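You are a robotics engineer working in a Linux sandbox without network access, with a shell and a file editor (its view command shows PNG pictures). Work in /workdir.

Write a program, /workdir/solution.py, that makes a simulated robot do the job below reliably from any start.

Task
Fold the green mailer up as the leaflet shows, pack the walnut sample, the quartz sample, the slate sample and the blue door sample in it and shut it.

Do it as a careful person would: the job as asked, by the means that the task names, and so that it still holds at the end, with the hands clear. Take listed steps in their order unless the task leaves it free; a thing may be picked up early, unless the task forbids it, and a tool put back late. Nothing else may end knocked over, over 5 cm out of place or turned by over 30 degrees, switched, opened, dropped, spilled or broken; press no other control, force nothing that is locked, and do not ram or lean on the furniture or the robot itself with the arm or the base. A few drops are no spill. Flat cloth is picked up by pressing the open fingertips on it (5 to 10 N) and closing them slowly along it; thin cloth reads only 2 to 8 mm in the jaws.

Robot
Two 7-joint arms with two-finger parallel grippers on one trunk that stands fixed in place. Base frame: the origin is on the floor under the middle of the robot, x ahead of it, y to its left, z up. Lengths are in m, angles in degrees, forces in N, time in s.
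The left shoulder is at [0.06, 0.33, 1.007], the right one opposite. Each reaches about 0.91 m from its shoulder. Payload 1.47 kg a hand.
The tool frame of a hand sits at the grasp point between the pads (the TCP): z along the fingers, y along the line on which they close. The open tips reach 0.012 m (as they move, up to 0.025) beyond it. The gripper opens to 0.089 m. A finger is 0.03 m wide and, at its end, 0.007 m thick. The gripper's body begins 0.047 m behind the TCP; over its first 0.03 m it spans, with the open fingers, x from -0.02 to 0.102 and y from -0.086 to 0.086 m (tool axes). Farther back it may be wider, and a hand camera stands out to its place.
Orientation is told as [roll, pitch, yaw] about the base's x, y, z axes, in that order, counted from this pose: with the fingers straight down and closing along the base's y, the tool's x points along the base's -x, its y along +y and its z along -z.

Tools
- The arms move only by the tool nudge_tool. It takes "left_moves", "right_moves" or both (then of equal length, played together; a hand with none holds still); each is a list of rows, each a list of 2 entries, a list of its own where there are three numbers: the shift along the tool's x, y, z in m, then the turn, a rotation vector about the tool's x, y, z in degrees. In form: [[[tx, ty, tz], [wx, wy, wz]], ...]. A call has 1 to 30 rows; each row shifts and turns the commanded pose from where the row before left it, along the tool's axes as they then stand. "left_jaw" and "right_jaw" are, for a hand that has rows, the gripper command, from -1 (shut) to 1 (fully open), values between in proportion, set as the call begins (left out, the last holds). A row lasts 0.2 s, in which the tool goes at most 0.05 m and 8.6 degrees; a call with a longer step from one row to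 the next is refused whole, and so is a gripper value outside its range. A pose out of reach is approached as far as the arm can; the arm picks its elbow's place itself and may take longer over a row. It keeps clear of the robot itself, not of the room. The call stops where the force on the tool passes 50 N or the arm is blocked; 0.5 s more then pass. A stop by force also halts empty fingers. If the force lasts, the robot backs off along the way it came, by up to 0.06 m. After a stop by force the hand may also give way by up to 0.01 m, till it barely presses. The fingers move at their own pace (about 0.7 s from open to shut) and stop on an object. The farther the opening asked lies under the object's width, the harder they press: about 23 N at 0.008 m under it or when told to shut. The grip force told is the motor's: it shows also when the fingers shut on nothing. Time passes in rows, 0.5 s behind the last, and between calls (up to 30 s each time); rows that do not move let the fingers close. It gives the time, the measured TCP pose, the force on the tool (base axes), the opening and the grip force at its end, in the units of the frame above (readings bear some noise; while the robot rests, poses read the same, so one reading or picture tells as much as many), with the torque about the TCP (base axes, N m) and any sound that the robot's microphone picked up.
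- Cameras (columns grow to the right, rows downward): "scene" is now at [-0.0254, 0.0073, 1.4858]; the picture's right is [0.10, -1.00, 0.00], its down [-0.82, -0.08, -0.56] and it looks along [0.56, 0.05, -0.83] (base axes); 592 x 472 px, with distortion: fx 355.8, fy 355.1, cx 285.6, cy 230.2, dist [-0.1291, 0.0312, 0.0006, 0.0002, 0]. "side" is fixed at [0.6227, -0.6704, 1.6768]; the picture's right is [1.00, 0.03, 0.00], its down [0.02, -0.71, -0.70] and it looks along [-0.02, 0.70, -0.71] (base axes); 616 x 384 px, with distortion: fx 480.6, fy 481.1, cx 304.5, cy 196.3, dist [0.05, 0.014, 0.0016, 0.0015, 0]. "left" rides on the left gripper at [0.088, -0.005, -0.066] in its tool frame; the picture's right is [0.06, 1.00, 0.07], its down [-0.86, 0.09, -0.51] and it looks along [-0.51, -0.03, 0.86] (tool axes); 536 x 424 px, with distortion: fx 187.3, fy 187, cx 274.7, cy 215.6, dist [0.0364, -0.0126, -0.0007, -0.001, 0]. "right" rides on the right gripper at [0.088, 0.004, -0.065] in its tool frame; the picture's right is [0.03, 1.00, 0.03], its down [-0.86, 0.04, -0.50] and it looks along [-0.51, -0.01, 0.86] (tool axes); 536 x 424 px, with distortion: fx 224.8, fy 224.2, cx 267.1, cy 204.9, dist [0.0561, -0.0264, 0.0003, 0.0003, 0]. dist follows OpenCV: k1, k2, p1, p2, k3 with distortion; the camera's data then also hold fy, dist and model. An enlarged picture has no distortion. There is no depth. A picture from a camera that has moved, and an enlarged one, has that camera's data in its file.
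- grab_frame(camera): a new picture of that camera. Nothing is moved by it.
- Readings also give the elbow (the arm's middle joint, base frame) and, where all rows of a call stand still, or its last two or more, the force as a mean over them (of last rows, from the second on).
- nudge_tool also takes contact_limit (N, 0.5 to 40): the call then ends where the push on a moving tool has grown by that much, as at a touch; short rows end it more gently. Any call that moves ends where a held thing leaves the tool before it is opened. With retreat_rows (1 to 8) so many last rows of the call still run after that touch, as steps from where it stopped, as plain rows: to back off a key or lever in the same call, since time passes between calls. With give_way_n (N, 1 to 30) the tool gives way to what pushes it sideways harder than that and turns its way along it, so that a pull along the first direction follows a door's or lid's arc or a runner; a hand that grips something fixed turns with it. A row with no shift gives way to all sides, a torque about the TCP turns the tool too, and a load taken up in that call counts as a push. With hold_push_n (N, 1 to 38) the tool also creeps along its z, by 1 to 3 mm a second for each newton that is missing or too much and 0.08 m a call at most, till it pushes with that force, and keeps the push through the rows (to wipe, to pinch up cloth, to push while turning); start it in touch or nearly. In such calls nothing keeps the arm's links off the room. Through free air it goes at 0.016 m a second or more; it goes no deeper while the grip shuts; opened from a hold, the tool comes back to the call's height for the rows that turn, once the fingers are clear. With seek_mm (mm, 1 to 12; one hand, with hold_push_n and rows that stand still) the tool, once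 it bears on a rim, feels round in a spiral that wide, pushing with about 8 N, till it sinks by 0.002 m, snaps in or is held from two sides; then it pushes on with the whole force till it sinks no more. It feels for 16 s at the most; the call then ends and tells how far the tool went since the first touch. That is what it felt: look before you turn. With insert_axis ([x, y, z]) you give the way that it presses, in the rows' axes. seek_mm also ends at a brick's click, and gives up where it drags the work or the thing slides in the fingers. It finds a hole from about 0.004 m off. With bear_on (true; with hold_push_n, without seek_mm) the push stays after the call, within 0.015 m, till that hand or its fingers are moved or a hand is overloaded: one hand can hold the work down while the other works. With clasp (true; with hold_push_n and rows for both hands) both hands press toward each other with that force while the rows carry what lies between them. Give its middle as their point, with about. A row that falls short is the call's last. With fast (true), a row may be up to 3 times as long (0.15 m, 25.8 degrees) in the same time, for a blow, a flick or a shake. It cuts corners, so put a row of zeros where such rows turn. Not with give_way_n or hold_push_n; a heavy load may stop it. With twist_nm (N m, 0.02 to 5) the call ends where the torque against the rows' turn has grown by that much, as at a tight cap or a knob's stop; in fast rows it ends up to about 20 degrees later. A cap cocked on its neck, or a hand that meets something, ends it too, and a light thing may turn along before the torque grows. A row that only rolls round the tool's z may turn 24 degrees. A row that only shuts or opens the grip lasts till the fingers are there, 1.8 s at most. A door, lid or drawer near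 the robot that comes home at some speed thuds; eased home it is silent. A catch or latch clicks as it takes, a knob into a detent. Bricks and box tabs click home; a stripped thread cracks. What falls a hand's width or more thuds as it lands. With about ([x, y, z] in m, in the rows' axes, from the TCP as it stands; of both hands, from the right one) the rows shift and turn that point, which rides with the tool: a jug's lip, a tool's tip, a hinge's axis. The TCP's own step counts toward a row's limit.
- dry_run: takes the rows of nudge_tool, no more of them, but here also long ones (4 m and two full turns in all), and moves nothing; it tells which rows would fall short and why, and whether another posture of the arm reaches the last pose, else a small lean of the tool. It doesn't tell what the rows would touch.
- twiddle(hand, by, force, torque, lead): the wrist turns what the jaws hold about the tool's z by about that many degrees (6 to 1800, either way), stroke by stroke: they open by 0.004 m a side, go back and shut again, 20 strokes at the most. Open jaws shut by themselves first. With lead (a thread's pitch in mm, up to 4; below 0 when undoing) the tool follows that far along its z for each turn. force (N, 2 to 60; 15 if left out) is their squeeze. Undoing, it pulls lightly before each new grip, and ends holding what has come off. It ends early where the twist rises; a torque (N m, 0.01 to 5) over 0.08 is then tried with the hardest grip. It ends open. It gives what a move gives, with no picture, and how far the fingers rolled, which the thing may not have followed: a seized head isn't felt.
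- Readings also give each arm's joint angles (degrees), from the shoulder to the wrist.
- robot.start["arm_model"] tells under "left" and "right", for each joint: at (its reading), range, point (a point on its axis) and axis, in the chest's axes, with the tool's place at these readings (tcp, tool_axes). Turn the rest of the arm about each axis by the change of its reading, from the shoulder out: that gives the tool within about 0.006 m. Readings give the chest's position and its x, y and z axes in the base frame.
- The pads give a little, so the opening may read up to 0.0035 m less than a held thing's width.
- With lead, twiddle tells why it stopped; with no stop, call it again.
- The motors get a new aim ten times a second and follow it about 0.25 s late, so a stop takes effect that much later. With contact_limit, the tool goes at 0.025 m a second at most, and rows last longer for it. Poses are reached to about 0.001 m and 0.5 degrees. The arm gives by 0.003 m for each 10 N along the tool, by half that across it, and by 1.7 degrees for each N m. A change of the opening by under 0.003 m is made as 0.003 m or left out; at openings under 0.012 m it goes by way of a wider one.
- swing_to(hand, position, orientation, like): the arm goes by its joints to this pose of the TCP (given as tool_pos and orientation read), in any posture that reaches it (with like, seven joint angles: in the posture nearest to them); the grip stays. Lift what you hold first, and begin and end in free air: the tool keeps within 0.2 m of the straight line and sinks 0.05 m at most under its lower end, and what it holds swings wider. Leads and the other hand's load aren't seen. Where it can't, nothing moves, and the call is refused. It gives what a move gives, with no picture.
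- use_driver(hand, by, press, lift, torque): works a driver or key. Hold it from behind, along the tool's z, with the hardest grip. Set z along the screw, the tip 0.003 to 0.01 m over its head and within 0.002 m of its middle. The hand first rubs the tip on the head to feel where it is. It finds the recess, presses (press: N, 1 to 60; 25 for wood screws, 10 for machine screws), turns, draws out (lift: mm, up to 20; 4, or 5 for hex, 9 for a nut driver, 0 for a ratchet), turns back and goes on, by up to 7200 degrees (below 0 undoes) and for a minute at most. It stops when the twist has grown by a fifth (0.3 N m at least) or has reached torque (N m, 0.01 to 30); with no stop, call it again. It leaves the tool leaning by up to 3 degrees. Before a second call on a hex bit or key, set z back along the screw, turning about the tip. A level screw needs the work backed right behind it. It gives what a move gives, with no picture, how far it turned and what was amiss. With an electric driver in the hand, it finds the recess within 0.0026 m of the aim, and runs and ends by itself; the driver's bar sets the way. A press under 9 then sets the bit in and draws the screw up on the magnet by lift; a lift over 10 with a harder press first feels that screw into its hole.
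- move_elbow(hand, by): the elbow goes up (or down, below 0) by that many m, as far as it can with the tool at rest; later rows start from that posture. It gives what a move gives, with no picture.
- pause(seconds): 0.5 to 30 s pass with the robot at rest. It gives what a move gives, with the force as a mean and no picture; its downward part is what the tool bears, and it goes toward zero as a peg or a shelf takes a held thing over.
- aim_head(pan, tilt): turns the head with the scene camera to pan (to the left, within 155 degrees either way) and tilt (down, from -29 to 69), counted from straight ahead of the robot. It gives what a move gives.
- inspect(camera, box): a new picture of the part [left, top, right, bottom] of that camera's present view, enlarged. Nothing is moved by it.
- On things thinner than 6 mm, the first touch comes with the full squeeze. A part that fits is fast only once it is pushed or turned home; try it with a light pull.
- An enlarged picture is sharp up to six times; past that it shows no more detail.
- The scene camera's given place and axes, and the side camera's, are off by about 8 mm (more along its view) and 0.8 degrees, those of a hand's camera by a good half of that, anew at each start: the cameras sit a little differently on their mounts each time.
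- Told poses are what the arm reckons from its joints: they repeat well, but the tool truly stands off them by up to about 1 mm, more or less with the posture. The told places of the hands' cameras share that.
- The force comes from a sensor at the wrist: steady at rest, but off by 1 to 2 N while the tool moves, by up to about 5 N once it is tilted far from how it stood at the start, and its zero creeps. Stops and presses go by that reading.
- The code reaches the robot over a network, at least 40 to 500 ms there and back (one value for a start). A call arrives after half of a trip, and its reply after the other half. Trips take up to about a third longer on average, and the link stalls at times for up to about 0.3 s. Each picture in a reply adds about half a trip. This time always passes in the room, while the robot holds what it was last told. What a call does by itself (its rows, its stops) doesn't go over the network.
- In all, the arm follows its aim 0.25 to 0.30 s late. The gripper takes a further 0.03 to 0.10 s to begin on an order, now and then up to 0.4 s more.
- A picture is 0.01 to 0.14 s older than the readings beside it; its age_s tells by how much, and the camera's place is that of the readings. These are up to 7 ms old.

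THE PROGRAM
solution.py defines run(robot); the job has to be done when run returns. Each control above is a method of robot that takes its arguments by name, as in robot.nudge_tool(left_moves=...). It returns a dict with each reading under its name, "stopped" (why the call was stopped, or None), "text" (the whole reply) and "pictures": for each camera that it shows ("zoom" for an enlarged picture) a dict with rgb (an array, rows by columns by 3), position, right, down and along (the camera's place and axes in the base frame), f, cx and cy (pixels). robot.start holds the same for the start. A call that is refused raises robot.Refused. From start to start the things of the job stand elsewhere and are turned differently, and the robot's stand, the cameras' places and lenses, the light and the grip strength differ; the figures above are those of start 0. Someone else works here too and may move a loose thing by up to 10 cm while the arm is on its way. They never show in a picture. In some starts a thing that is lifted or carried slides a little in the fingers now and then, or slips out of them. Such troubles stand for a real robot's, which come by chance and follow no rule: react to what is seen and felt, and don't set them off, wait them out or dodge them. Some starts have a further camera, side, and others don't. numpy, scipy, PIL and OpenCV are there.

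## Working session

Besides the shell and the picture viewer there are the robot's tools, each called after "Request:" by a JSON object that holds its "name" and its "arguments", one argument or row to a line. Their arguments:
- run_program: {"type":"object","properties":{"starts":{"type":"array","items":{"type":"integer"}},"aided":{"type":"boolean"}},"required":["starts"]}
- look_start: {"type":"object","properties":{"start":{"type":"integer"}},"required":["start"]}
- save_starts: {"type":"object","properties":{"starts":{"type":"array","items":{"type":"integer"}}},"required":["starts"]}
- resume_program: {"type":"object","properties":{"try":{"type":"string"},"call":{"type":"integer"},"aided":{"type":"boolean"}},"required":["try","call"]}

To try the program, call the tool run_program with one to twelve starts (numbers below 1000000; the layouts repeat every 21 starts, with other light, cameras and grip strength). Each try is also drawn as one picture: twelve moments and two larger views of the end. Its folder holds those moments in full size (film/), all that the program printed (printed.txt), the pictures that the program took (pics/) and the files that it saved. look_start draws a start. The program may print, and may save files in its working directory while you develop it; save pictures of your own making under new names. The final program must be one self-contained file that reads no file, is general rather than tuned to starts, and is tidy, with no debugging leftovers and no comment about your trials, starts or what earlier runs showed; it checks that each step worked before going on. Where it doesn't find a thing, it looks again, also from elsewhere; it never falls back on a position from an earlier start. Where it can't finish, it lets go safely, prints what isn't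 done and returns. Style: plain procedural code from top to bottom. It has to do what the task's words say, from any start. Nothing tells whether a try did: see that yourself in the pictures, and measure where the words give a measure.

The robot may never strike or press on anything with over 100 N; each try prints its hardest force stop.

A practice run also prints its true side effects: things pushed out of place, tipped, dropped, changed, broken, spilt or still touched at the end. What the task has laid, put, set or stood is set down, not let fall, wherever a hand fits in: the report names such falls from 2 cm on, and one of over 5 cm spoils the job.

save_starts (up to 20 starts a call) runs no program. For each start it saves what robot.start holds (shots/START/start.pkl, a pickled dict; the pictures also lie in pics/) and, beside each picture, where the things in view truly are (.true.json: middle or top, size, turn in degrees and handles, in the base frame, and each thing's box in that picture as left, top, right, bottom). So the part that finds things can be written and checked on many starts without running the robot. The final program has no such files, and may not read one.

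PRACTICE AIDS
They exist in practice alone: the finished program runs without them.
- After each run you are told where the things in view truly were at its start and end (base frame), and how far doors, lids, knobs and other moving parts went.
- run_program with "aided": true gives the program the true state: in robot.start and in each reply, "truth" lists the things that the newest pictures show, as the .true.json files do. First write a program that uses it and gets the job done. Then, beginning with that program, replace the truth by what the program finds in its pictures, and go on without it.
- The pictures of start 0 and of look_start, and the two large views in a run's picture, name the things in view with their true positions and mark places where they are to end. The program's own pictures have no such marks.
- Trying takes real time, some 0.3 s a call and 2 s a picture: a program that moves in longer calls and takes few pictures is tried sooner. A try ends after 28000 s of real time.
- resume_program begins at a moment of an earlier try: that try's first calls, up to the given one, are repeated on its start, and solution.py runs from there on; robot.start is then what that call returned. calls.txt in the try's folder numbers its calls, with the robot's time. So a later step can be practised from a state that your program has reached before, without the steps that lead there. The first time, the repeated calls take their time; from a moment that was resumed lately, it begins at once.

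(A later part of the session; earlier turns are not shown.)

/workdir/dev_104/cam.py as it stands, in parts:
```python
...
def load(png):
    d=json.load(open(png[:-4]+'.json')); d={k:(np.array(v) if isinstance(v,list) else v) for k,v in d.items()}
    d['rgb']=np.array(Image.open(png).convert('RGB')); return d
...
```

Request:
{"name": "run_program", "arguments": {
  "starts": [658,659,660,661,662,663,664]
}}

```text
start 658: the program ran to its end; ended at 1162 s after 476 calls; force stops 0; side effects: quartz chip was dropped, not set down; quartz sample was let fall 7 cm into its place; picture: runs/107_start658/film.png
truly, at the start (base frame, m): green mailer middle [0.547, -0.014, 0.751], turned -110.0 degrees; walnut sample middle [0.731, 0.196, 0.757], turned -104.0 degrees; green mailer inside top [0.551, -0.015, 0.752], turned -110.0 degrees; quartz sample middle [0.574, -0.445, 0.757], turned 146.0 degrees; slate sample middle [0.601, 0.264, 0.757], turned 131.0 degrees; blue door sample middle [0.703, -0.287, 0.757], turned 167.0 degrees; green mailer left front ear middle [0.513, 0.124, 0.751], turned to -0.0 degrees (shut 90.0, open 0.0); green mailer front wall middle [0.472, 0.014, 0.751], turned to 0.0 degrees (shut 90.0, open 0.0); green mailer right inner wall middle [0.482, -0.193, 0.751], turned to 0.0 degrees (shut 90.0, open 0.0); green mailer left outer wall middle [0.591, 0.106, 0.751], turned to -0.0 degrees (shut 90.0, open 0.0); green mailer right wall top middle [0.492, -0.164, 0.751], turned to -0.0 degrees (shut 90.0, open 0.0); green mailer left wall top middle [0.602, 0.137, 0.751], turned to -0.0 degrees (shut 90.0, open 0.0); green mailer right front ear middle [0.433, -0.097, 0.751], turned to -0.0 degrees (shut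 90.0, open 0.0); green mailer right outer wall middle [0.503, -0.133, 0.751], turned to -0.0 degrees (shut 90.0, open 0.0); green mailer left inner wall middle [0.613, 0.166, 0.751], turned to -0.0 degrees (shut 90.0, open 0.0); green mailer right back ear middle [0.581, -0.151, 0.751], turned to 0.0 degrees (shut 90.0, open 0.0)
truly, at the end (base frame, m): green mailer middle [0.584, -0.018, 0.751], turned -91.0 degrees; walnut sample middle [0.563, -0.054, 0.76], turned 89.0 degrees; green mailer inside top [0.588, -0.019, 0.752], turned -91.0 degrees; quartz sample middle [0.565, 0.015, 0.76], turned -90.0 degrees; slate sample middle [0.609, -0.057, 0.76], turned -91.0 degrees; blue door sample middle [0.611, 0.015, 0.76], turned -91.0 degrees
truly, parts that move: green mailer left front ear turns from 90 (shut) to 0 (open) degrees: -0 at the start, -27.9 to 147.3 on the way, 89.4 at the end; green mailer front wall turns from 90 (shut) to 0 (open) degrees: 0 at the start, -2.4 to 146.8 on the way, 89.3 at the end; green mailer right inner wall turns from 90 (shut) to 0 (open) degrees: 0 at the start, 0 to 109.4 on the way, 85.4 at the end; green mailer left outer wall turns from 90 (shut) to 0 (open) degrees: -0 at the start, -0 to 90.5 on the way, 89.5 at the end; green mailer right wall top turns from 90 (shut) to 0 (open) degrees: -0 at the start, -0 to 94 on the way, 93.9 at the end; green mailer left wall top turns from 90 (shut) to 0 (open) degrees: -0 at the start, -0.2 to 99.7 on the way, 94 at the end; green mailer right front ear turns from 90 (shut) to 0 (open) degrees: -0 at the start, -27.9 to 145.3 on the way, 89.4 at the end; green mailer right outer wall turns from 90 (shut) to 0 (open) degrees: -0 at the start, -0 to 91.2 on the way, 89.5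 at the end
The mailer is folded, packed and shut.

start 659: the program ran to its end; ended at 1320 s after 558 calls; force stops 0; side effects: none; picture: runs/107_start659/film.png
truly, at the start (base frame, m): green mailer middle [0.58, -0.156, 0.742], turned 89.0 degrees; walnut sample middle [0.553, -0.402, 0.748], turned 164.0 degrees; green mailer inside top [0.576, -0.156, 0.743], turned 89.0 degrees; quartz sample middle [0.779, 0.012, 0.748], turned 54.0 degrees; slate sample middle [0.623, 0.154, 0.748], turned -24.0 degrees; blue door sample middle [0.428, -0.337, 0.748], turned 89.0 degrees; green mailer right inner wall middle [0.582, 0.035, 0.742], turned to 0.0 degrees (shut 90.0, open 0.0); green mailer right wall top middle [0.582, 0.003, 0.742], turned to -0.0 degrees (shut 90.0, open 0.0); green mailer right back ear middle [0.502, -0.038, 0.742], turned to 0.0 degrees (shut 90.0, open 0.0); green mailer right outer wall middle [0.581, -0.029, 0.742], turned to -0.0 degrees (shut 90.0, open 0.0); green mailer right lid wing middle [0.421, -0.046, 0.742], turned to 0.0 degrees (shut 90.0, open 0.0); green mailer right front ear middle [0.66, -0.04, 0.742], turned to -0.0 degrees (shut 90.0, open 0.0); green mailer left lid wing middle [0.418, -0.262, 0.742], turned to 0.0 degrees (shut 90.0, open 0.0); green mailer left back ear middle [0.499, -0.273, 0.742], turned to 0.0 degrees (shut 90.0, open 0.0); green mailer back wall middle [0.499, -0.155, 0.742], turned to -0.0 degrees (shut 90.0, open 0.0); green mailer lid middle [0.42, -0.154, 0.742], turned to -0.0 degrees (shut 90.0, open 0.0)
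truly, at the end (base frame, m): green mailer middle [0.562, -0.025, 0.742], turned -90.0 degrees; walnut sample middle [0.542, 0.009, 0.751], turned -90.0 degrees; green mailer inside top [0.566, -0.025, 0.743], turned -90.0 degrees; quartz sample middle [0.54, -0.062, 0.751], turned 90.0 degrees; slate sample middle [0.585, -0.061, 0.751], turned -90.0 degrees; blue door sample middle [0.586, 0.01, 0.751], turned -90.0 degrees
truly, parts that move: green mailer right inner wall turns from 90 (shut) to 0 (open) degrees: 0 at the start, 0 to 109 on the way, 85.3 at the end; green mailer right wall top turns from 90 (shut) to 0 (open) degrees: -0 at the start, -0 to 98.2 on the way, 94 at the end; green mailer right back ear turns from 90 (shut) to 0 (open) degrees: 0 at the start, -24.2 to 142.8 on the way, 89.5 at the end; green mailer right outer wall turns from 90 (shut) to 0 (open) degrees: -0 at the start, -0 to 90.9 on the way, 89.5 at the end; green mailer right lid wing turns from 90 (shut) to 0 (open) degrees: 0 at the start, 0 to 151.8 on the way, 89.5 at the end; green mailer right front ear turns from 90 (shut) to 0 (open) degrees: -0 at the start, -27.1 to 145.1 on the way, 89.4 at the end; green mailer left lid wing turns from 90 (shut) to 0 (open) degrees: 0 at the start, 0 to 154.8 on the way, 91.4 at the end; green mailer left back ear turns from 90 (shut) to 0 (open) degrees: 0 at the start, -24.2 to 142.5 on the way, 89.5 at the end
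The mailer is folded, packed and shut.

start 660: the program ran to its end; ended at 1272 s after 480 calls; force stops 0; side effects: none; picture: runs/107_start660/film.png
truly, at the start (base frame, m): green mailer middle [0.632, 0.17, 0.741], turned 158.0 degrees; walnut sample middle [0.523, 0.528, 0.748], turned 81.0 degrees; green mailer inside top [0.63, 0.166, 0.743], turned 158.0 degrees; quartz sample middle [0.747, 0.432, 0.748], turned 106.0 degrees; slate sample middle [0.639, -0.106, 0.748], turned -96.0 degrees; blue door sample middle [0.511, -0.184, 0.748], turned 121.0 degrees; green mailer tuck flap middle [0.544, -0.048, 0.741], turned to -0.0 degrees (shut 90.0, open 0.0); green mailer lid middle [0.572, 0.022, 0.741], turned to -0.0 degrees (shut 90.0, open 0.0); green mailer right lid wing middle [0.472, 0.062, 0.741], turned to 0.0 degrees (shut 90.0, open 0.0); green mailer left lid wing middle [0.672, -0.019, 0.741], turned to 0.0 degrees (shut 90.0, open 0.0); green mailer back wall middle [0.602, 0.095, 0.741], turned to -0.0 degrees (shut 90.0, open 0.0); green mailer right inner wall middle [0.455, 0.241, 0.741], turned to -0.0 degrees (shut 90.0, open 0.0); green mailer right back ear middle [0.494, 0.141, 0.741], turned to 0.0 degrees (shut 90.0, open 0.0); green mailer right wall top middle [0.484, 0.23, 0.741], turned to -0.0 degrees (shut 90.0, open 0.0); green mailer right front ear middle [0.553, 0.287, 0.741], turned to -0.0 degrees (shut 90.0, open 0.0); green mailer right outer wall middle [0.514, 0.218, 0.741], turned to -0.0 degrees (shut 90.0, open 0.0)
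truly, at the end (base frame, m): green mailer middle [0.536, 0.047, 0.741], turned -89.0 degrees; walnut sample middle [0.516, 0.082, 0.751], turned -88.0 degrees; green mailer inside top [0.54, 0.048, 0.743], turned -89.0 degrees; quartz sample middle [0.518, 0.011, 0.751], turned -88.0 degrees; slate sample middle [0.562, 0.083, 0.751], turned -89.0 degrees; blue door sample middle [0.563, 0.013, 0.751], turned -89.0 degrees
truly, parts that move: green mailer tuck flap turns from 90 (shut) to 0 (open) degrees: -0 at the start, -1 to 117.9 on the way, 88 at the end; green mailer lid turns from 90 (shut) to 0 (open) degrees: -0 at the start, -6.8 to 91.5 on the way, 91.5 at the end; green mailer right lid wing turns from 90 (shut) to 0 (open) degrees: 0 at the start, -0.4 to 150.9 on the way, 88.9 at the end; green mailer left lid wing turns from 90 (shut) to 0 (open) degrees: 0 at the start, 0 to 157.6 on the way, 93.4 at the end; green mailer back wall turns from 90 (shut) to 0 (open) degrees: -0 at the start, -0.1 to 146.1 on the way, 91.2 at the end; green mailer right inner wall turns from 90 (shut) to 0 (open) degrees: -0 at the start, -0 to 110.6 on the way, 85.6 at the end; green mailer right back ear turns from 90 (shut) to 0 (open) degrees: 0 at the start, -22.3 to 143.3 on the way, 89.5 at the end; green mailer right wall top turns from 90 (shut) to 0 (open) degrees: -0 at the start, -0 to 93.8 on the way, 93.7 at the end
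The mailer is folded, packed and shut.

start 661: the program ran to its end; ended at 1001 s after 446 calls; force stops 0; side effects: none; picture: runs/107_start661/film.png
truly, at the start (base frame, m): green mailer middle [0.571, -0.088, 0.749], turned -73.0 degrees; walnut sample middle [0.437, -0.343, 0.756], turned -51.0 degrees; green mailer inside top [0.575, -0.087, 0.751], turned -73.0 degrees; quartz sample middle [0.613, 0.23, 0.756], turned 135.0 degrees; slate sample middle [0.603, -0.383, 0.756], turned 25.0 degrees; blue door sample middle [0.432, 0.218, 0.756], turned -130.0 degrees; green mailer left inner wall middle [0.515, 0.095, 0.749], turned to -0.0 degrees (shut 90.0, open 0.0); green mailer right front ear middle [0.529, -0.224, 0.749], turned to -0.0 degrees (shut 90.0, open 0.0); green mailer left wall top middle [0.524, 0.065, 0.749], turned to -0.0 degrees (shut 90.0, open 0.0); green mailer left front ear middle [0.461, 0.001, 0.749], turned to -0.0 degrees (shut 90.0, open 0.0); green mailer left outer wall middle [0.533, 0.034, 0.749], turned to -0.0 degrees (shut 90.0, open 0.0); green mailer right wall top middle [0.617, -0.241, 0.749], turned to -0.0 degrees (shut 90.0, open 0.0); green mailer right outer wall middle [0.608, -0.21, 0.749], turned to -0.0 degrees (shut 90.0, open 0.0); green mailer right inner wall middle [0.627, -0.271, 0.749], turned to -0.0 degrees (shut 90.0, open 0.0); green mailer front wall middle [0.494, -0.112, 0.749], turned to 0.0 degrees (shut 90.0, open 0.0); green mailer left back ear middle [0.612, 0.047, 0.749], turned to 0.0 degrees (shut 90.0, open 0.0)
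truly, at the end (base frame, m): green mailer middle [0.519, -0.023, 0.749], turned -91.0 degrees; walnut sample middle [0.547, 0.011, 0.759], turned 88.0 degrees; green mailer inside top [0.523, -0.023, 0.751], turned -91.0 degrees; quartz sample middle [0.541, -0.062, 0.759], turned -91.0 degrees; slate sample middle [0.497, -0.058, 0.759], turned 89.0 degrees; blue door sample middle [0.497, 0.012, 0.759], turned 88.0 degrees
truly, parts that move: green mailer left inner wall turns from 90 (shut) to 0 (open) degrees: -0 at the start, -0 to 109.1 on the way, 85.2 at the end; green mailer right front ear turns from 90 (shut) to 0 (open) degrees: -0 at the start, -27.9 to 143.8 on the way, 89.4 at the end; green mailer left wall top turns from 90 (shut) to 0 (open) degrees: -0 at the start, -0 to 99.8 on the way, 94.1 at the end; green mailer left front ear turns from 90 (shut) to 0 (open) degrees: -0 at the start, -27.9 to 146.2 on the way, 89.4 at the end; green mailer left outer wall turns from 90 (shut) to 0 (open) degrees: -0 at the start, -0 to 90.5 on the way, 89.5 at the end; green mailer right wall top turns from 90 (shut) to 0 (open) degrees: -0 at the start, -0 to 97.2 on the way, 94 at the end; green mailer right outer wall turns from 90 (shut) to 0 (open) degrees: -0 at the start, -0 to 90.5 on the way, 89.5 at the end; green mailer right inner wall turns from 90 (shut) to 0 (open) degrees: -0 at the start, -0 to 109.2 on the way, 85.2 at the end
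The mailer is folded, packed and shut.

start 662: the program ran to its end; ended at 1033 s after 451 calls; force stops 0; side effects: none; picture: runs/107_start662/film.png
truly, at the start (base frame, m): green mailer middle [0.514, 0.102, 0.742], turned -87.0 degrees; walnut sample middle [0.736, -0.105, 0.749], turned -29.0 degrees; green mailer inside top [0.518, 0.102, 0.744], turned -87.0 degrees; quartz sample middle [0.418, 0.344, 0.749], turned -162.0 degrees; slate sample middle [0.575, 0.34, 0.749], turned 99.0 degrees; blue door sample middle [0.489, -0.212, 0.749], turned 164.0 degrees; green mailer right front ear middle [0.441, -0.019, 0.742], turned to -0.0 degrees (shut 90.0, open 0.0); green mailer right inner wall middle [0.524, -0.089, 0.742], turned to -0.0 degrees (shut 90.0, open 0.0); green mailer right wall top middle [0.522, -0.058, 0.742], turned to -0.0 degrees (shut 90.0, open 0.0); green mailer right outer wall middle [0.521, -0.026, 0.742], turned to -0.0 degrees (shut 90.0, open 0.0); green mailer left inner wall middle [0.505, 0.293, 0.742], turned to -0.0 degrees (shut 90.0, open 0.0); green mailer left wall top middle [0.507, 0.261, 0.742], turned to -0.0 degrees (shut 90.0, open 0.0); green mailer left front ear middle [0.43, 0.215, 0.742], turned to -0.0 degrees (shut 90.0, open 0.0); green mailer left outer wall middle [0.508, 0.229, 0.742], turned to -0.0 degrees (shut 90.0, open 0.0); green mailer right back ear middle [0.599, -0.012, 0.742], turned to 0.0 degrees (shut 90.0, open 0.0); green mailer front wall middle [0.434, 0.098, 0.742], turned to 0.0 degrees (shut 90.0, open 0.0)
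truly, at the end (base frame, m): green mailer middle [0.524, 0.006, 0.742], turned -89.0 degrees; walnut sample middle [0.549, -0.027, 0.752], turned -89.0 degrees; green mailer inside top [0.528, 0.006, 0.744], turned -89.0 degrees; quartz sample middle [0.503, 0.042, 0.752], turned 91.0 degrees; slate sample middle [0.506, -0.03, 0.752], turned -89.0 degrees; blue door sample middle [0.55, 0.042, 0.752], turned -89.0 degrees
truly, parts that move: green mailer right front ear turns from 90 (shut) to 0 (open) degrees: -0 at the start, -29.9 to 148.2 on the way, 89.4 at the end; green mailer right inner wall turns from 90 (shut) to 0 (open) degrees: -0 at the start, -0 to 109.3 on the way, 85.4 at the end; green mailer right wall top turns from 90 (shut) to 0 (open) degrees: -0 at the start, -0 to 95.6 on the way, 93.9 at the end; green mailer right outer wall turns from 90 (shut) to 0 (open) degrees: -0 at the start, -0 to 91.1 on the way, 89.5 at the end; green mailer left inner wall turns from 90 (shut) to 0 (open) degrees: -0 at the start, -0.2 to 109 on the way, 85.3 at the end; green mailer left wall top turns from 90 (shut) to 0 (open) degrees: -0 at the start, -0.3 to 98.7 on the way, 94 at the end; green mailer left front ear turns from 90 (shut) to 0 (open) degrees: -0 at the start, -29.9 to 144.2 on the way, 89.4 at the end; green mailer left outer wall turns from 90 (shut) to 0 (open) degrees: -0 at the start, -0 to 90.5 on the way, 89.5 at the end
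The mailer is folded, packed and shut.

start 663: the program ran to its end; ended at 1011 s after 446 calls; force stops 0; side effects: none; picture: runs/107_start663/film.png
truly, at the start (base frame, m): green mailer middle [0.603, 0.04, 0.751], turned -129.0 degrees; walnut sample middle [0.579, 0.403, 0.757], turned 38.0 degrees; green mailer inside top [0.606, 0.037, 0.752], turned -129.0 degrees; quartz sample middle [0.786, 0.252, 0.757], turned -148.0 degrees; slate sample middle [0.651, -0.249, 0.757], turned -125.0 degrees; blue door sample middle [0.594, -0.349, 0.757], turned -121.0 degrees; green mailer right inner wall middle [0.484, -0.109, 0.751], turned to 0.0 degrees (shut 90.0, open 0.0); green mailer right wall top middle [0.503, -0.085, 0.751], turned to -0.0 degrees (shut 90.0, open 0.0); green mailer right outer wall middle [0.524, -0.06, 0.751], turned to -0.0 degrees (shut 90.0, open 0.0); green mailer front wall middle [0.541, 0.09, 0.751], turned to 0.0 degrees (shut 90.0, open 0.0); green mailer right back ear middle [0.592, -0.101, 0.751], turned to 0.0 degrees (shut 90.0, open 0.0); green mailer right front ear middle [0.468, -0.002, 0.751], turned to -0.0 degrees (shut 90.0, open 0.0); green mailer left front ear middle [0.615, 0.181, 0.751], turned to -0.0 degrees (shut 90.0, open 0.0); green mailer right lid wing middle [0.66, -0.144, 0.751], turned to 0.0 degrees (shut 90.0, open 0.0); green mailer back wall middle [0.666, -0.011, 0.751], turned to -0.0 degrees (shut 90.0, open 0.0); green mailer left outer wall middle [0.683, 0.139, 0.751], turned to -0.0 degrees (shut 90.0, open 0.0)
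truly, at the end (base frame, m): green mailer middle [0.577, 0.006, 0.751], turned -90.0 degrees; walnut sample middle [0.558, -0.031, 0.76], turned -91.0 degrees; green mailer inside top [0.581, 0.006, 0.752], turned -90.0 degrees; quartz sample middle [0.606, -0.03, 0.76], turned -90.0 degrees; slate sample middle [0.6, 0.042, 0.76], turned -90.0 degrees; blue door sample middle [0.555, 0.041, 0.76], turned -90.0 degrees
truly, parts that move: green mailer right inner wall turns from 90 (shut) to 0 (open) degrees: 0 at the start, 0 to 109.5 on the way, 85.4 at the end; green mailer right wall top turns from 90 (shut) to 0 (open) degrees: -0 at the start, -0 to 94 on the way, 93.9 at the end; green mailer right outer wall turns from 90 (shut) to 0 (open) degrees: -0 at the start, -0 to 91.2 on the way, 89.5 at the end; green mailer front wall turns from 90 (shut) to 0 (open) degrees: 0 at the start, -2.4 to 146 on the way, 89.2 at the end; green mailer right back ear turns from 90 (shut) to 0 (open) degrees: 0 at the start, -20.6 to 140.9 on the way, 89.5 at the end; green mailer right front ear turns from 90 (shut) to 0 (open) degrees: -0 at the start, -26.5 to 145.4 on the way, 89.4 at the end; green mailer left front ear turns from 90 (shut) to 0 (open) degrees: -0 at the start, -26.5 to 146.7 on the way, 89.4 at the end; green mailer right lid wing turns from 90 (shut) to 0 (open) degrees: 0 at the start, 0 to 149.6 on the way, 88.9 at the end
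The mailer is folded, packed and shut.

start 664: the program ran to its end; ended at 1099 s after 447 calls; force stops 0; side effects: none; picture: runs/107_start664/film.png
truly, at the start (base frame, m): green mailer middle [0.575, 0.228, 0.74], turned 98.0 degrees; walnut sample middle [0.755, -0.049, 0.747], turned 48.0 degrees; green mailer inside top [0.571, 0.228, 0.742], turned 98.0 degrees; quartz sample middle [0.578, 0.502, 0.747], turned 12.0 degrees; slate sample middle [0.45, 0.521, 0.747], turned -23.0 degrees; blue door sample middle [0.827, 0.033, 0.747], turned 110.0 degrees; green mailer right inner wall middle [0.547, 0.418, 0.74], turned to -0.0 degrees (shut 90.0, open 0.0); green mailer right wall top middle [0.552, 0.386, 0.74], turned to -0.0 degrees (shut 90.0, open 0.0); green mailer right back ear middle [0.48, 0.333, 0.74], turned to 0.0 degrees (shut 90.0, open 0.0); green mailer right outer wall middle [0.557, 0.354, 0.74], turned to -0.0 degrees (shut 90.0, open 0.0); green mailer right lid wing middle [0.401, 0.313, 0.74], turned to 0.0 degrees (shut 90.0, open 0.0); green mailer right front ear middle [0.636, 0.356, 0.74], turned to -0.0 degrees (shut 90.0, open 0.0); green mailer back wall middle [0.495, 0.217, 0.74], turned to -0.0 degrees (shut 90.0, open 0.0); green mailer lid middle [0.417, 0.206, 0.74], turned to -0.0 degrees (shut 90.0, open 0.0); green mailer tuck flap middle [0.342, 0.195, 0.74], turned to -0.0 degrees (shut 90.0, open 0.0); green mailer front wall middle [0.654, 0.24, 0.74], turned to 0.0 degrees (shut 90.0, open 0.0)
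truly, at the end (base frame, m): green mailer middle [0.576, 0.023, 0.74], turned -88.0 degrees; walnut sample middle [0.603, -0.013, 0.75], turned 92.0 degrees; green mailer inside top [0.58, 0.023, 0.742], turned -88.0 degrees; quartz sample middle [0.556, -0.013, 0.75], turned -89.0 degrees; slate sample middle [0.553, 0.058, 0.75], turned 90.0 degrees; blue door sample middle [0.601, 0.06, 0.75], turned 92.0 degrees
truly, parts that move: green mailer right inner wall turns from 90 (shut) to 0 (open) degrees: -0 at the start, -0 to 109 on the way, 85.4 at the end; green mailer right wall top turns from 90 (shut) to 0 (open) degrees: -0 at the start, -0 to 97.3 on the way, 93.9 at the end; green mailer right back ear turns from 90 (shut) to 0 (open) degrees: 0 at the start, -25.1 to 141.2 on the way, 89.5 at the end; green mailer right outer wall turns from 90 (shut) to 0 (open) degrees: -0 at the start, -0 to 91.1 on the way, 89.5 at the end; green mailer right lid wing turns from 90 (shut) to 0 (open) degrees: 0 at the start, 0 to 150.4 on the way, 88.9 at the end; green mailer right front ear turns from 90 (shut) to 0 (open) degrees: -0 at the start, -25.2 to 143.7 on the way, 89.4 at the end; green mailer back wall turns from 90 (shut) to 0 (open) degrees: -0 at the start, -0.2 to 147.1 on the way, 91.2 at the end; green mailer lid turns from 90 (shut) to 0 (open) degrees: -0 at the start, -6.7 to 91.5 on the way, 91.5 at the end
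The mailer is folded, packed and shut.
```

```bash
cd /workdir && sed -n 1335,1458p solution.py; sed -n 722,783p solution.py
```

```text
    G["folds"].update(zip(creases, (89.5, 94, 85.4) if seated else (40, 50, 66)))
    if seated:
        G["folds"].update({hand + " front ear": 89.5, hand + " back ear": 89.5}, front=89, back=89)
    locate()
    return seated


# ---------------------------------------------------------------- packing

def look_inside(hand):
    """The samples seen in the tray, each as its place in the mailer's frame and points on its top."""
    reach(hand, at(-SIDE[hand] * 10, -25, 245, sided(hand, 0)))
    go({hand: G["aim"][hand]}, jaws={hand: 89}, wait=1)
    pic = zoom(hand, grid(G["origin"], G["yaw"], (100, 50), 50).reshape(-1, 3), 30)
    blocks, packed = [], []
    for size, z, trust in ((SAMPLE, CARD, 1), (SAMPLE, CARD + SAMPLE[2], 0.96), (ON_EDGE, CARD, 0.7)):
        blocks += [(trust * score, place, yaw, size) for score, place, yaw in find_blocks(pic, G["origin"] + z * UP, 85, 1, 4, size, in_tray)]
    for score, place, yaw, size in sorted(blocks, key=lambda block: -block[0]):
        if score > CLEAR and all(np.linalg.norm((local(place) - other)[:2]) > 30 for other, _ in packed):
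            packed.append((local(place), grid(local(place) + size[2] * UP, yaw - G["yaw"], (size[0] / 2, size[1] / 2), 2).reshape(-1, 3)))
    upper = [place for place, _ in packed if place[2] > 10]
    return packed + [(place, top) for place, top in G["packed"] if place[2] < 10 and any(np.linalg.norm((place - other)[:2]) <= 30 for other in upper)]


def in_tray(_, points):
    u, v, _ = ((points - G["origin"]) @ rot(UP, G["yaw"])).T
    return (abs(u) < 84) & (abs(v) < 44)


def free_slot(packed):
    """Where the next sample goes: on the floor if there is room for it and the fingers, else on another sample."""
    tops = np.vstack([top for _, top in packed] + [np.zeros((0, 3))])
    for v in (26, -20, -23):
        for u in (35, -35, 37, -37):
            along, across, _ = abs(tops - [u, v, 0]).T
            if not ((along < 37) & (across < 22)).any():
                return np.array([u, v, CARD])
    piles = [(tops[(abs(tops - place)[:, :2] < [30, 19]).all(1), 2].max(), np.hypot(*place[:2]), *place[:2]) for place, _ in packed]
    z, _, u, v = min(piles)
    return np.array([np.clip(u, -42, 42), np.clip(v, -10, 24), z])


def fetch(sample, others, slot, attempt):
    """Carries a sample low over the table to the tray's side and over its wall to a slot. Gives the hand, if it was taken."""
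    hand = "left" if sample[0][1] > folding_spot()[1] else "right"
    s, width, pitch = SIDE[hand], SAMPLE[0], 18 * (slot[1] > -15)
    choices = [grip for grip in grips(sample, [hand], [width], [pitch], obstacles(others)) if grip[0] < 150]
    if not choices or attempt % 3 == 2:
        put_aside(sample, others, attempt // 3)
        return None
    taken = pick(sample, hand, choices[0][2], pitch, width)
    if not taken:
        rest(hand)
        return None
    side = at(s * 325, 0, 0, DOWN)[0]
    way = route(hand, *taken, side, pitch, width, obstacles(others))
    (bearing, first), (_, last) = wrist_turn(hand, way[-1]), wrist_turn(hand, (side, tool(G["yaw"] + 270)))
    headings = -s * (bearing + np.linspace(first, max(wrap(last + 90) - 90, -160), 4))
    if move({hand: way + [grip_pose(side + CARRY * UP, tool(heading, pitch), width) for heading in headings]}):
        move({hand: shifted(hand, [0, 0, 100])})
        rest(hand)
        return None
    locate()
    keys = (s * 250, -10, CARRY), (s * 175, -18, 30), (s * 165, -18, 86), (slot[0], -18, 86), (slot[0], slot[1] - 2, 68), (*slot[:2], slot[2] + 40), slot
    way = [grip_pose(at(*key, DOWN)[0], tool(G["yaw"] + 270, pitch), width) for key in keys]
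    if not move({hand: way[:-1]}, wait=1):
        height = lower(hand, way[-1])
        if height > 22 and opening(hand) > width - 5:
            lay_down(hand, headings[-1], side, pitch, width, way[-2::-1])
            return hand
        release(hand, width + 4)
    u, v, z = local(G["aim"][hand][0])
    clear = min(v, -22) if abs(u) < 260 else v
    go({hand: [(at(*key, DOWN)[0], G["aim"][hand][1]) for key in ((u, v, max(z + 10, 75)), (u, clear, 110), (u, clear - 20, 260))]})
    return hand


def pull_inward(hand, place, top):
    """Draws a sample that lies where the tuck or a wing has to go away from the wall. False if there was no need."""
    shift = np.array([max(0, -78 - top[:, 0].min()) - max(0, top[:, 0].max() - 78), max(0, -40 - top[:, 1].min()), 0])
    if abs(shift).max() < 5:
        return False
    axes = tool(270, 18 * (place[1] > -15))
    spot = np.array([np.clip(place[0], -65, 65), np.clip(place[1], -30, 28), top[0, 2] + lowest(axes)])
    reach(hand, at(0, -40, 260, axes))
    go({hand: [at(spot[0], -22, 110, axes), at(*spot[:2], 75, axes), at(*spot + 15 * UP, axes)]}, jaws={hand: 0}, wait=1)
    if move({hand: at(*spot - 8 * UP, axes)}, step=4, contact_limit=3):
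        go({hand: [shifted(hand, [0, 0, -3]), shifted(hand, rot(UP, G["yaw"]) @ (1.4 * shift) - 3 * UP)]}, step=5, wait=1)
    go({hand: [shifted(hand, [0, 0, 50]), at(spot[0], -22, 110, axes), at(0, -40, 260, axes)]})
    return True


def tidy_tray(hand):
    """Looks into the tray and draws the samples in it clear of the walls."""
    for _ in range(4):
        rest(hand)
        locate()
        G["packed"] = look_inside(hand)
        if not any(pull_inward(hand, *block) for block in G["packed"]):
            break
    rest(hand)


def pack():
    """Fetches samples until four are in the tray."""
    misses = 0
    rest(*HANDS)
    if "packed" in G:
        tidy_tray("right")
    G.setdefault("packed", [])
    for _ in range(12):
        samples = find_samples(4 - len(G["packed"])) if len(G["packed"]) < 4 else find_samples(1, (0, 25, -25), SURE)
        if not samples or not at_spot():
            break
        first = np.argmin([np.linalg.norm(place - G["origin"]) for place, _ in samples])
        hand = fetch(samples.pop(first), samples, free_slot(G["packed"]), misses)
        misses = 0 if hand else misses + 1
        if hand:
            tidy_tray(hand)
    return len(G["packed"]) >= 4 and not samples


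# ---------------------------------------------------------------- shutting

        find_ends(pic)
        if find_leaflet(pic) > 0.12:
            return
    raise Unfinished("the table and the leaflet can't be made out")


# ---------------------------------------------------------------- handling the samples

def upright(hand, point):
    """The most upright tool that reaches a point."""
    x, y, _ = point - shoulder(hand)
    choices = [tool(np.degrees(np.arctan2(y, x)), pitch) for pitch in (0, -15, -30, -45)]
    return next((axes for axes in choices if reachable(hand, (point, axes))), choices[-1])


def shortening(gap):
    """How far open fingertips stay behind shut ones."""
    return 54.3 - np.sqrt(55 ** 2 - (gap / 2 - 9) ** 2)


def grip_pose(place, axes, width):
    return place + (6 + 15 * abs(axes[2, 0])) * UP + shortening(width) * axes[:, 2], axes


def obstacles(samples):
    """Points on the leaflet, on the standing parts of the mailer and on the given samples."""
    left, up = (a.ravel() for a in np.meshgrid(np.linspace(-230, 230, 24), np.linspace(0, 360, 19)))
    foot, yaw = G["leaflet"]
    mailer = mailer_points()
    return np.vstack([leaflet_points(foot - rot(UP, yaw) @ [25, 0, 0], yaw, left, up), mailer[mailer[:, 2] > G["origin"][2] + 6]]
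                     + [grid(place + 16 * UP, turn, (30, 20), 10).reshape(-1, 3) for place, turn in samples])


def clashes(pose, width, points):
    """How many of the points the open hand would meet on its way down to a pose."""
    x, y, z = ((np.vstack([points, points - 25 * UP]) - pose[0]) @ pose[1]).T
    parts = (-19, 19, width / 2 + 26, -20, 60), (-24, 24, 94, 55, 110), (-70, 46, 62, 85, 330), (0, 122, 24, 75, 175)
    return sum(((x > a) & (x < b) & (abs(y) < half) & (-z > near) & (-z < far)).sum() for a, b, half, near, far in parts)


def hovering(hand, pose):
    """A pose within reach from which the hand's camera sees the place of a grip."""
    point, axes = pose
    point = point - 80 * axes[:, 2] + 40 * UP
    return point + unit((shoulder(hand) - point) * [1, 1, 0]) * 1.2 * max(0, stretch(hand, (point, axes)) - ARM + 10), axes


def grips(sample, hands, widths, pitches, points):
    """The ways to take a sample, best first: cost, hand, heading, pitch and the width between the pads."""
    (place, yaw), found = sample, []
    for hand in hands:
        for width in widths:
            for turn in (0, 180, 20, -20, 200, 160) if len(pitches) > 1 else (0, 180):
                for pitch in pitches:
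                    heading = yaw + turn + 90 * (width == SAMPLE[0])
                    pose = grip_pose(place, tool(heading, pitch), width)
                    if reachable(hand, pose):
                        cost = abs(pitch) + 0.1 * abs(wrist_turn(hand, pose)[1] + 30) + 0.15 * SIDE[hand] * place[1]
                        found.append((cost + 100 * (turn % 180 > 0) + 200 * clashes(pose, width, points), hand, heading, pitch, width))
    return sorted(found)
```

```bash
cd /workdir && python3 - <<'E'
import glob,json
from PIL import Image, ImageDraw
d='runs/107_start658'
Z=[(f,json.load(open(f))) for f in sorted(glob.glob(d+'/pics/*_zoom.json'))]
hand=[f for f,j in Z if j['position'][2]<1.35]
W,H=330,262
M=Image.new('RGB',(W*6,H*4))
for k,f in enumerate(hand):
    im=Image.open(f[:-4]+'png').convert('RGB').resize((W,H)); ImageDraw.Draw(im).text((3,3),f[-13:-10],fill='red')
    M.paste(im,(k%6*W,k//6*H))
M.save('/tmp/m658.png')
E
awk '$1>=225 && $1<=420' runs/107_start658/calls.txt | awk '{printf "%s:%s:%s  ", $1,$2,substr($4,1,5)} NR%10==0{print ""}'; ls dev; cat fin; ls
```

```text
225:528.2:inspe  226:533.2:nudge  227:535.5:nudge  228:537.1:nudge  229:539.4:nudge  230:542.0:nudge  231:547.9:nudge  232:551.0:nudge  233:554.2:nudge  234:559.9:nudge  
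235:562.3:nudge  236:563.9:nudge  237:564.1:grab_  238:565.9:nudge  239:567.1:nudge  240:568.7:nudge  241:570.9:nudge  242:572.5:nudge  243:572.8:inspe  244:577.7:nudge  
245:580.0:nudge  246:581.6:nudge  247:584.6:nudge  248:587.2:nudge  249:592.2:nudge  250:596.0:nudge  251:597.4:nudge  252:599.2:nudge  253:605.0:nudge  254:610.5:nudge  
255:614.5:nudge  256:617.5:nudge  257:621.1:nudge  258:624.1:nudge  259:627.0:nudge  260:629.0:nudge  261:629.3:grab_  262:633.7:nudge  263:636.4:nudge  264:636.6:grab_  
265:640.0:nudge  266:641.2:nudge  267:642.8:nudge  268:645.0:nudge  269:647.4:nudge  270:647.7:inspe  271:651.1:nudge  272:653.3:nudge  273:655.3:nudge  274:658.5:nudge  
275:660.7:nudge  276:662.5:nudge  277:668.3:nudge  278:673.7:nudge  279:677.7:nudge  280:680.7:nudge  281:684.3:nudge  282:687.3:nudge  283:690.1:nudge  284:692.1:nudge  
285:692.4:grab_  286:696.8:nudge  287:699.5:nudge  288:699.9:grab_  289:702.4:nudge  290:703.7:nudge  291:705.4:nudge  292:707.5:nudge  293:709.2:nudge  294:709.5:inspe  
295:712.5:swing  296:714.4:swing  297:714.7:grab_  298:718.8:inspe  299:720.3:inspe  300:721.9:inspe  301:723.4:inspe  302:728.0:swing  303:730.5:nudge  304:730.8:inspe  
305:734.3:nudge  306:736.1:nudge  307:737.5:nudge  308:744.6:nudge  309:746.0:nudge  310:746.2:inspe  311:751.0:nudge  312:755.5:nudge  313:757.0:nudge  314:758.4:nudge  
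315:761.0:nudge  316:765.0:swing  317:765.3:inspe  318:769.2:swing  319:771.6:nudge  320:771.9:inspe  321:781.5:swing  322:781.8:grab_  323:786.3:inspe  324:787.8:inspe  
325:789.3:inspe  326:793.8:swing  327:795.6:nudge  328:795.9:inspe  329:799.3:nudge  330:801.1:nudge  331:802.3:nudge  332:807.1:nudge  333:807.4:inspe  334:812.2:nudge  
335:816.8:nudge  336:818.0:nudge  337:819.4:nudge  338:822.0:nudge  339:826.2:swing  340:826.4:inspe  341:830.3:swing  342:832.6:nudge  343:832.9:inspe  344:842.2:swing  
345:842.5:grab_  346:846.9:inspe  347:848.5:inspe  348:852.7:swing  349:853.9:nudge  350:854.2:inspe  351:857.7:nudge  352:859.5:nudge  353:860.9:nudge  354:866.2:nudge  
355:866.5:inspe  356:871.1:nudge  357:875.5:nudge  358:877.0:nudge  359:878.5:nudge  360:881.2:nudge  361:885.5:swing  362:885.8:inspe  363:889.0:swing  364:890.4:nudge  
365:890.7:inspe  366:900.8:swing  367:901.1:grab_  368:905.2:inspe  369:909.6:swing  370:910.8:nudge  371:911.1:inspe  372:914.6:nudge  373:916.5:nudge  374:917.9:nudge  
375:923.0:nudge  376:923.3:inspe  377:927.7:nudge  378:930.1:nudge  379:934.4:swing  380:934.7:inspe  381:937.8:swing  382:939.5:nudge  383:939.7:inspe  384:949.3:swing  
385:949.5:grab_  386:953.9:inspe  387:956.4:inspe  388:959.0:inspe  389:962.9:aim_h  390:963.2:grab_  391:967.4:inspe  392:969.8:inspe  393:972.3:inspe  394:976.3:aim_h  
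395:976.6:grab_  396:980.4:inspe  397:982.5:inspe  398:984.9:inspe  399:988.3:aim_h  400:988.5:grab_  401:993.3:nudge  402:995.6:nudge  403:997.5:nudge  404:1002.9:nudge  
405:1004.3:nudge  406:1011.2:nudge  407:1012.6:nudge  408:1014.8:nudge  409:1016.0:nudge  410:1017.6:nudge  411:1020.7:nudge  412:1021.9:nudge  413:1023.5:nudge  414:1025.7:nudge  
415:1028.7:nudge  416:1029.0:inspe  417:1033.0:nudge  418:1035.2:nudge  419:1037.2:nudge  420:1040.2:nudge  cam.py
core.py
dbg.py
drv.py
e1.py
e2.py
e3.py
e4.py
e5.py
fold.py
geo.py
head.py
inject.py
inject2.py
job.py
lib0.py
main.py
model.py
off.py
prep.py
rect.py
see.py
survey.py
t1.py
t2.py
t3.py
t4.py
x1.py
x10.py
x10e.py
x11.py
x12.py
x13.py
x14.py
x15.py
x16.py
x17.py
x2.py
x3.py
x4.py
x5.py
x6.py
x7.py
x8.py
x9.py
y1.py
z1.py
z10.py
z11.py
z2.py
z3.py
z4.py
z5.py
z6.py
z7.py
z8.py
z9.py
#!/usr/bin/env python3
# fin: builds the final solution.py
import re,os,ast
os.chdir('/workdir')
src=open('dev/head.py').read()+''.join(open(f'dev/{n}.py').read() for n in 'core model see prep fold main'.split())
src='\n'.join(l for l in src.split('\n') if not re.match(r'\s*(note|log|keep|J)\(',l))
src=re.sub(r'\n{4,}','\n\n\n',src)
open('solution.py','w').write(src)
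tree=ast.parse(src)
import builtins,symtable
top=symtable.symtable(src,'s','exec'); defined={s.get_name() for s in top.get_symbols() if s.is_assigned() or s.is_imported()}
used=set()
def walk(t):
    for s in t.get_symbols():
        if s.is_referenced() and (s.is_global() or t is top): used.add(s.get_name())
    for c in t.get_children(): walk(c)
walk(top)
print('undefined',used-defined-set(dir(builtins)),'unused',defined-used)
for f in ast.walk(tree):
    if isinstance(f,ast.FunctionDef):
        st={n.id for n in ast.walk(f) if isinstance(n,ast.Name) and isinstance(n.ctx,ast.Store)}|{a.arg for a in f.args.args}
        ld={n.id for n in ast.walk(f) if isinstance(n,ast.Name) and isinstance(n.ctx,ast.Load)}
        if st-ld-{'_'}: print('unused local',f.name,st-ld-{'_'})
print(len(src.split('\n')),'lines; longest',max(map(len,src.split('\n'))))
__pycache__
chk.py
dev
dev_046
dev_059
dev_061
dev_070
dev_083
dev_090
dev_097
dev_104
fin
final_083.py
final_090.py
final_097.py
final_104.py
last.sh
lg
mk.sh
mont.py
pics
rs
runs
shots
sm
solution.py
start0
sub.py
summ.py
```

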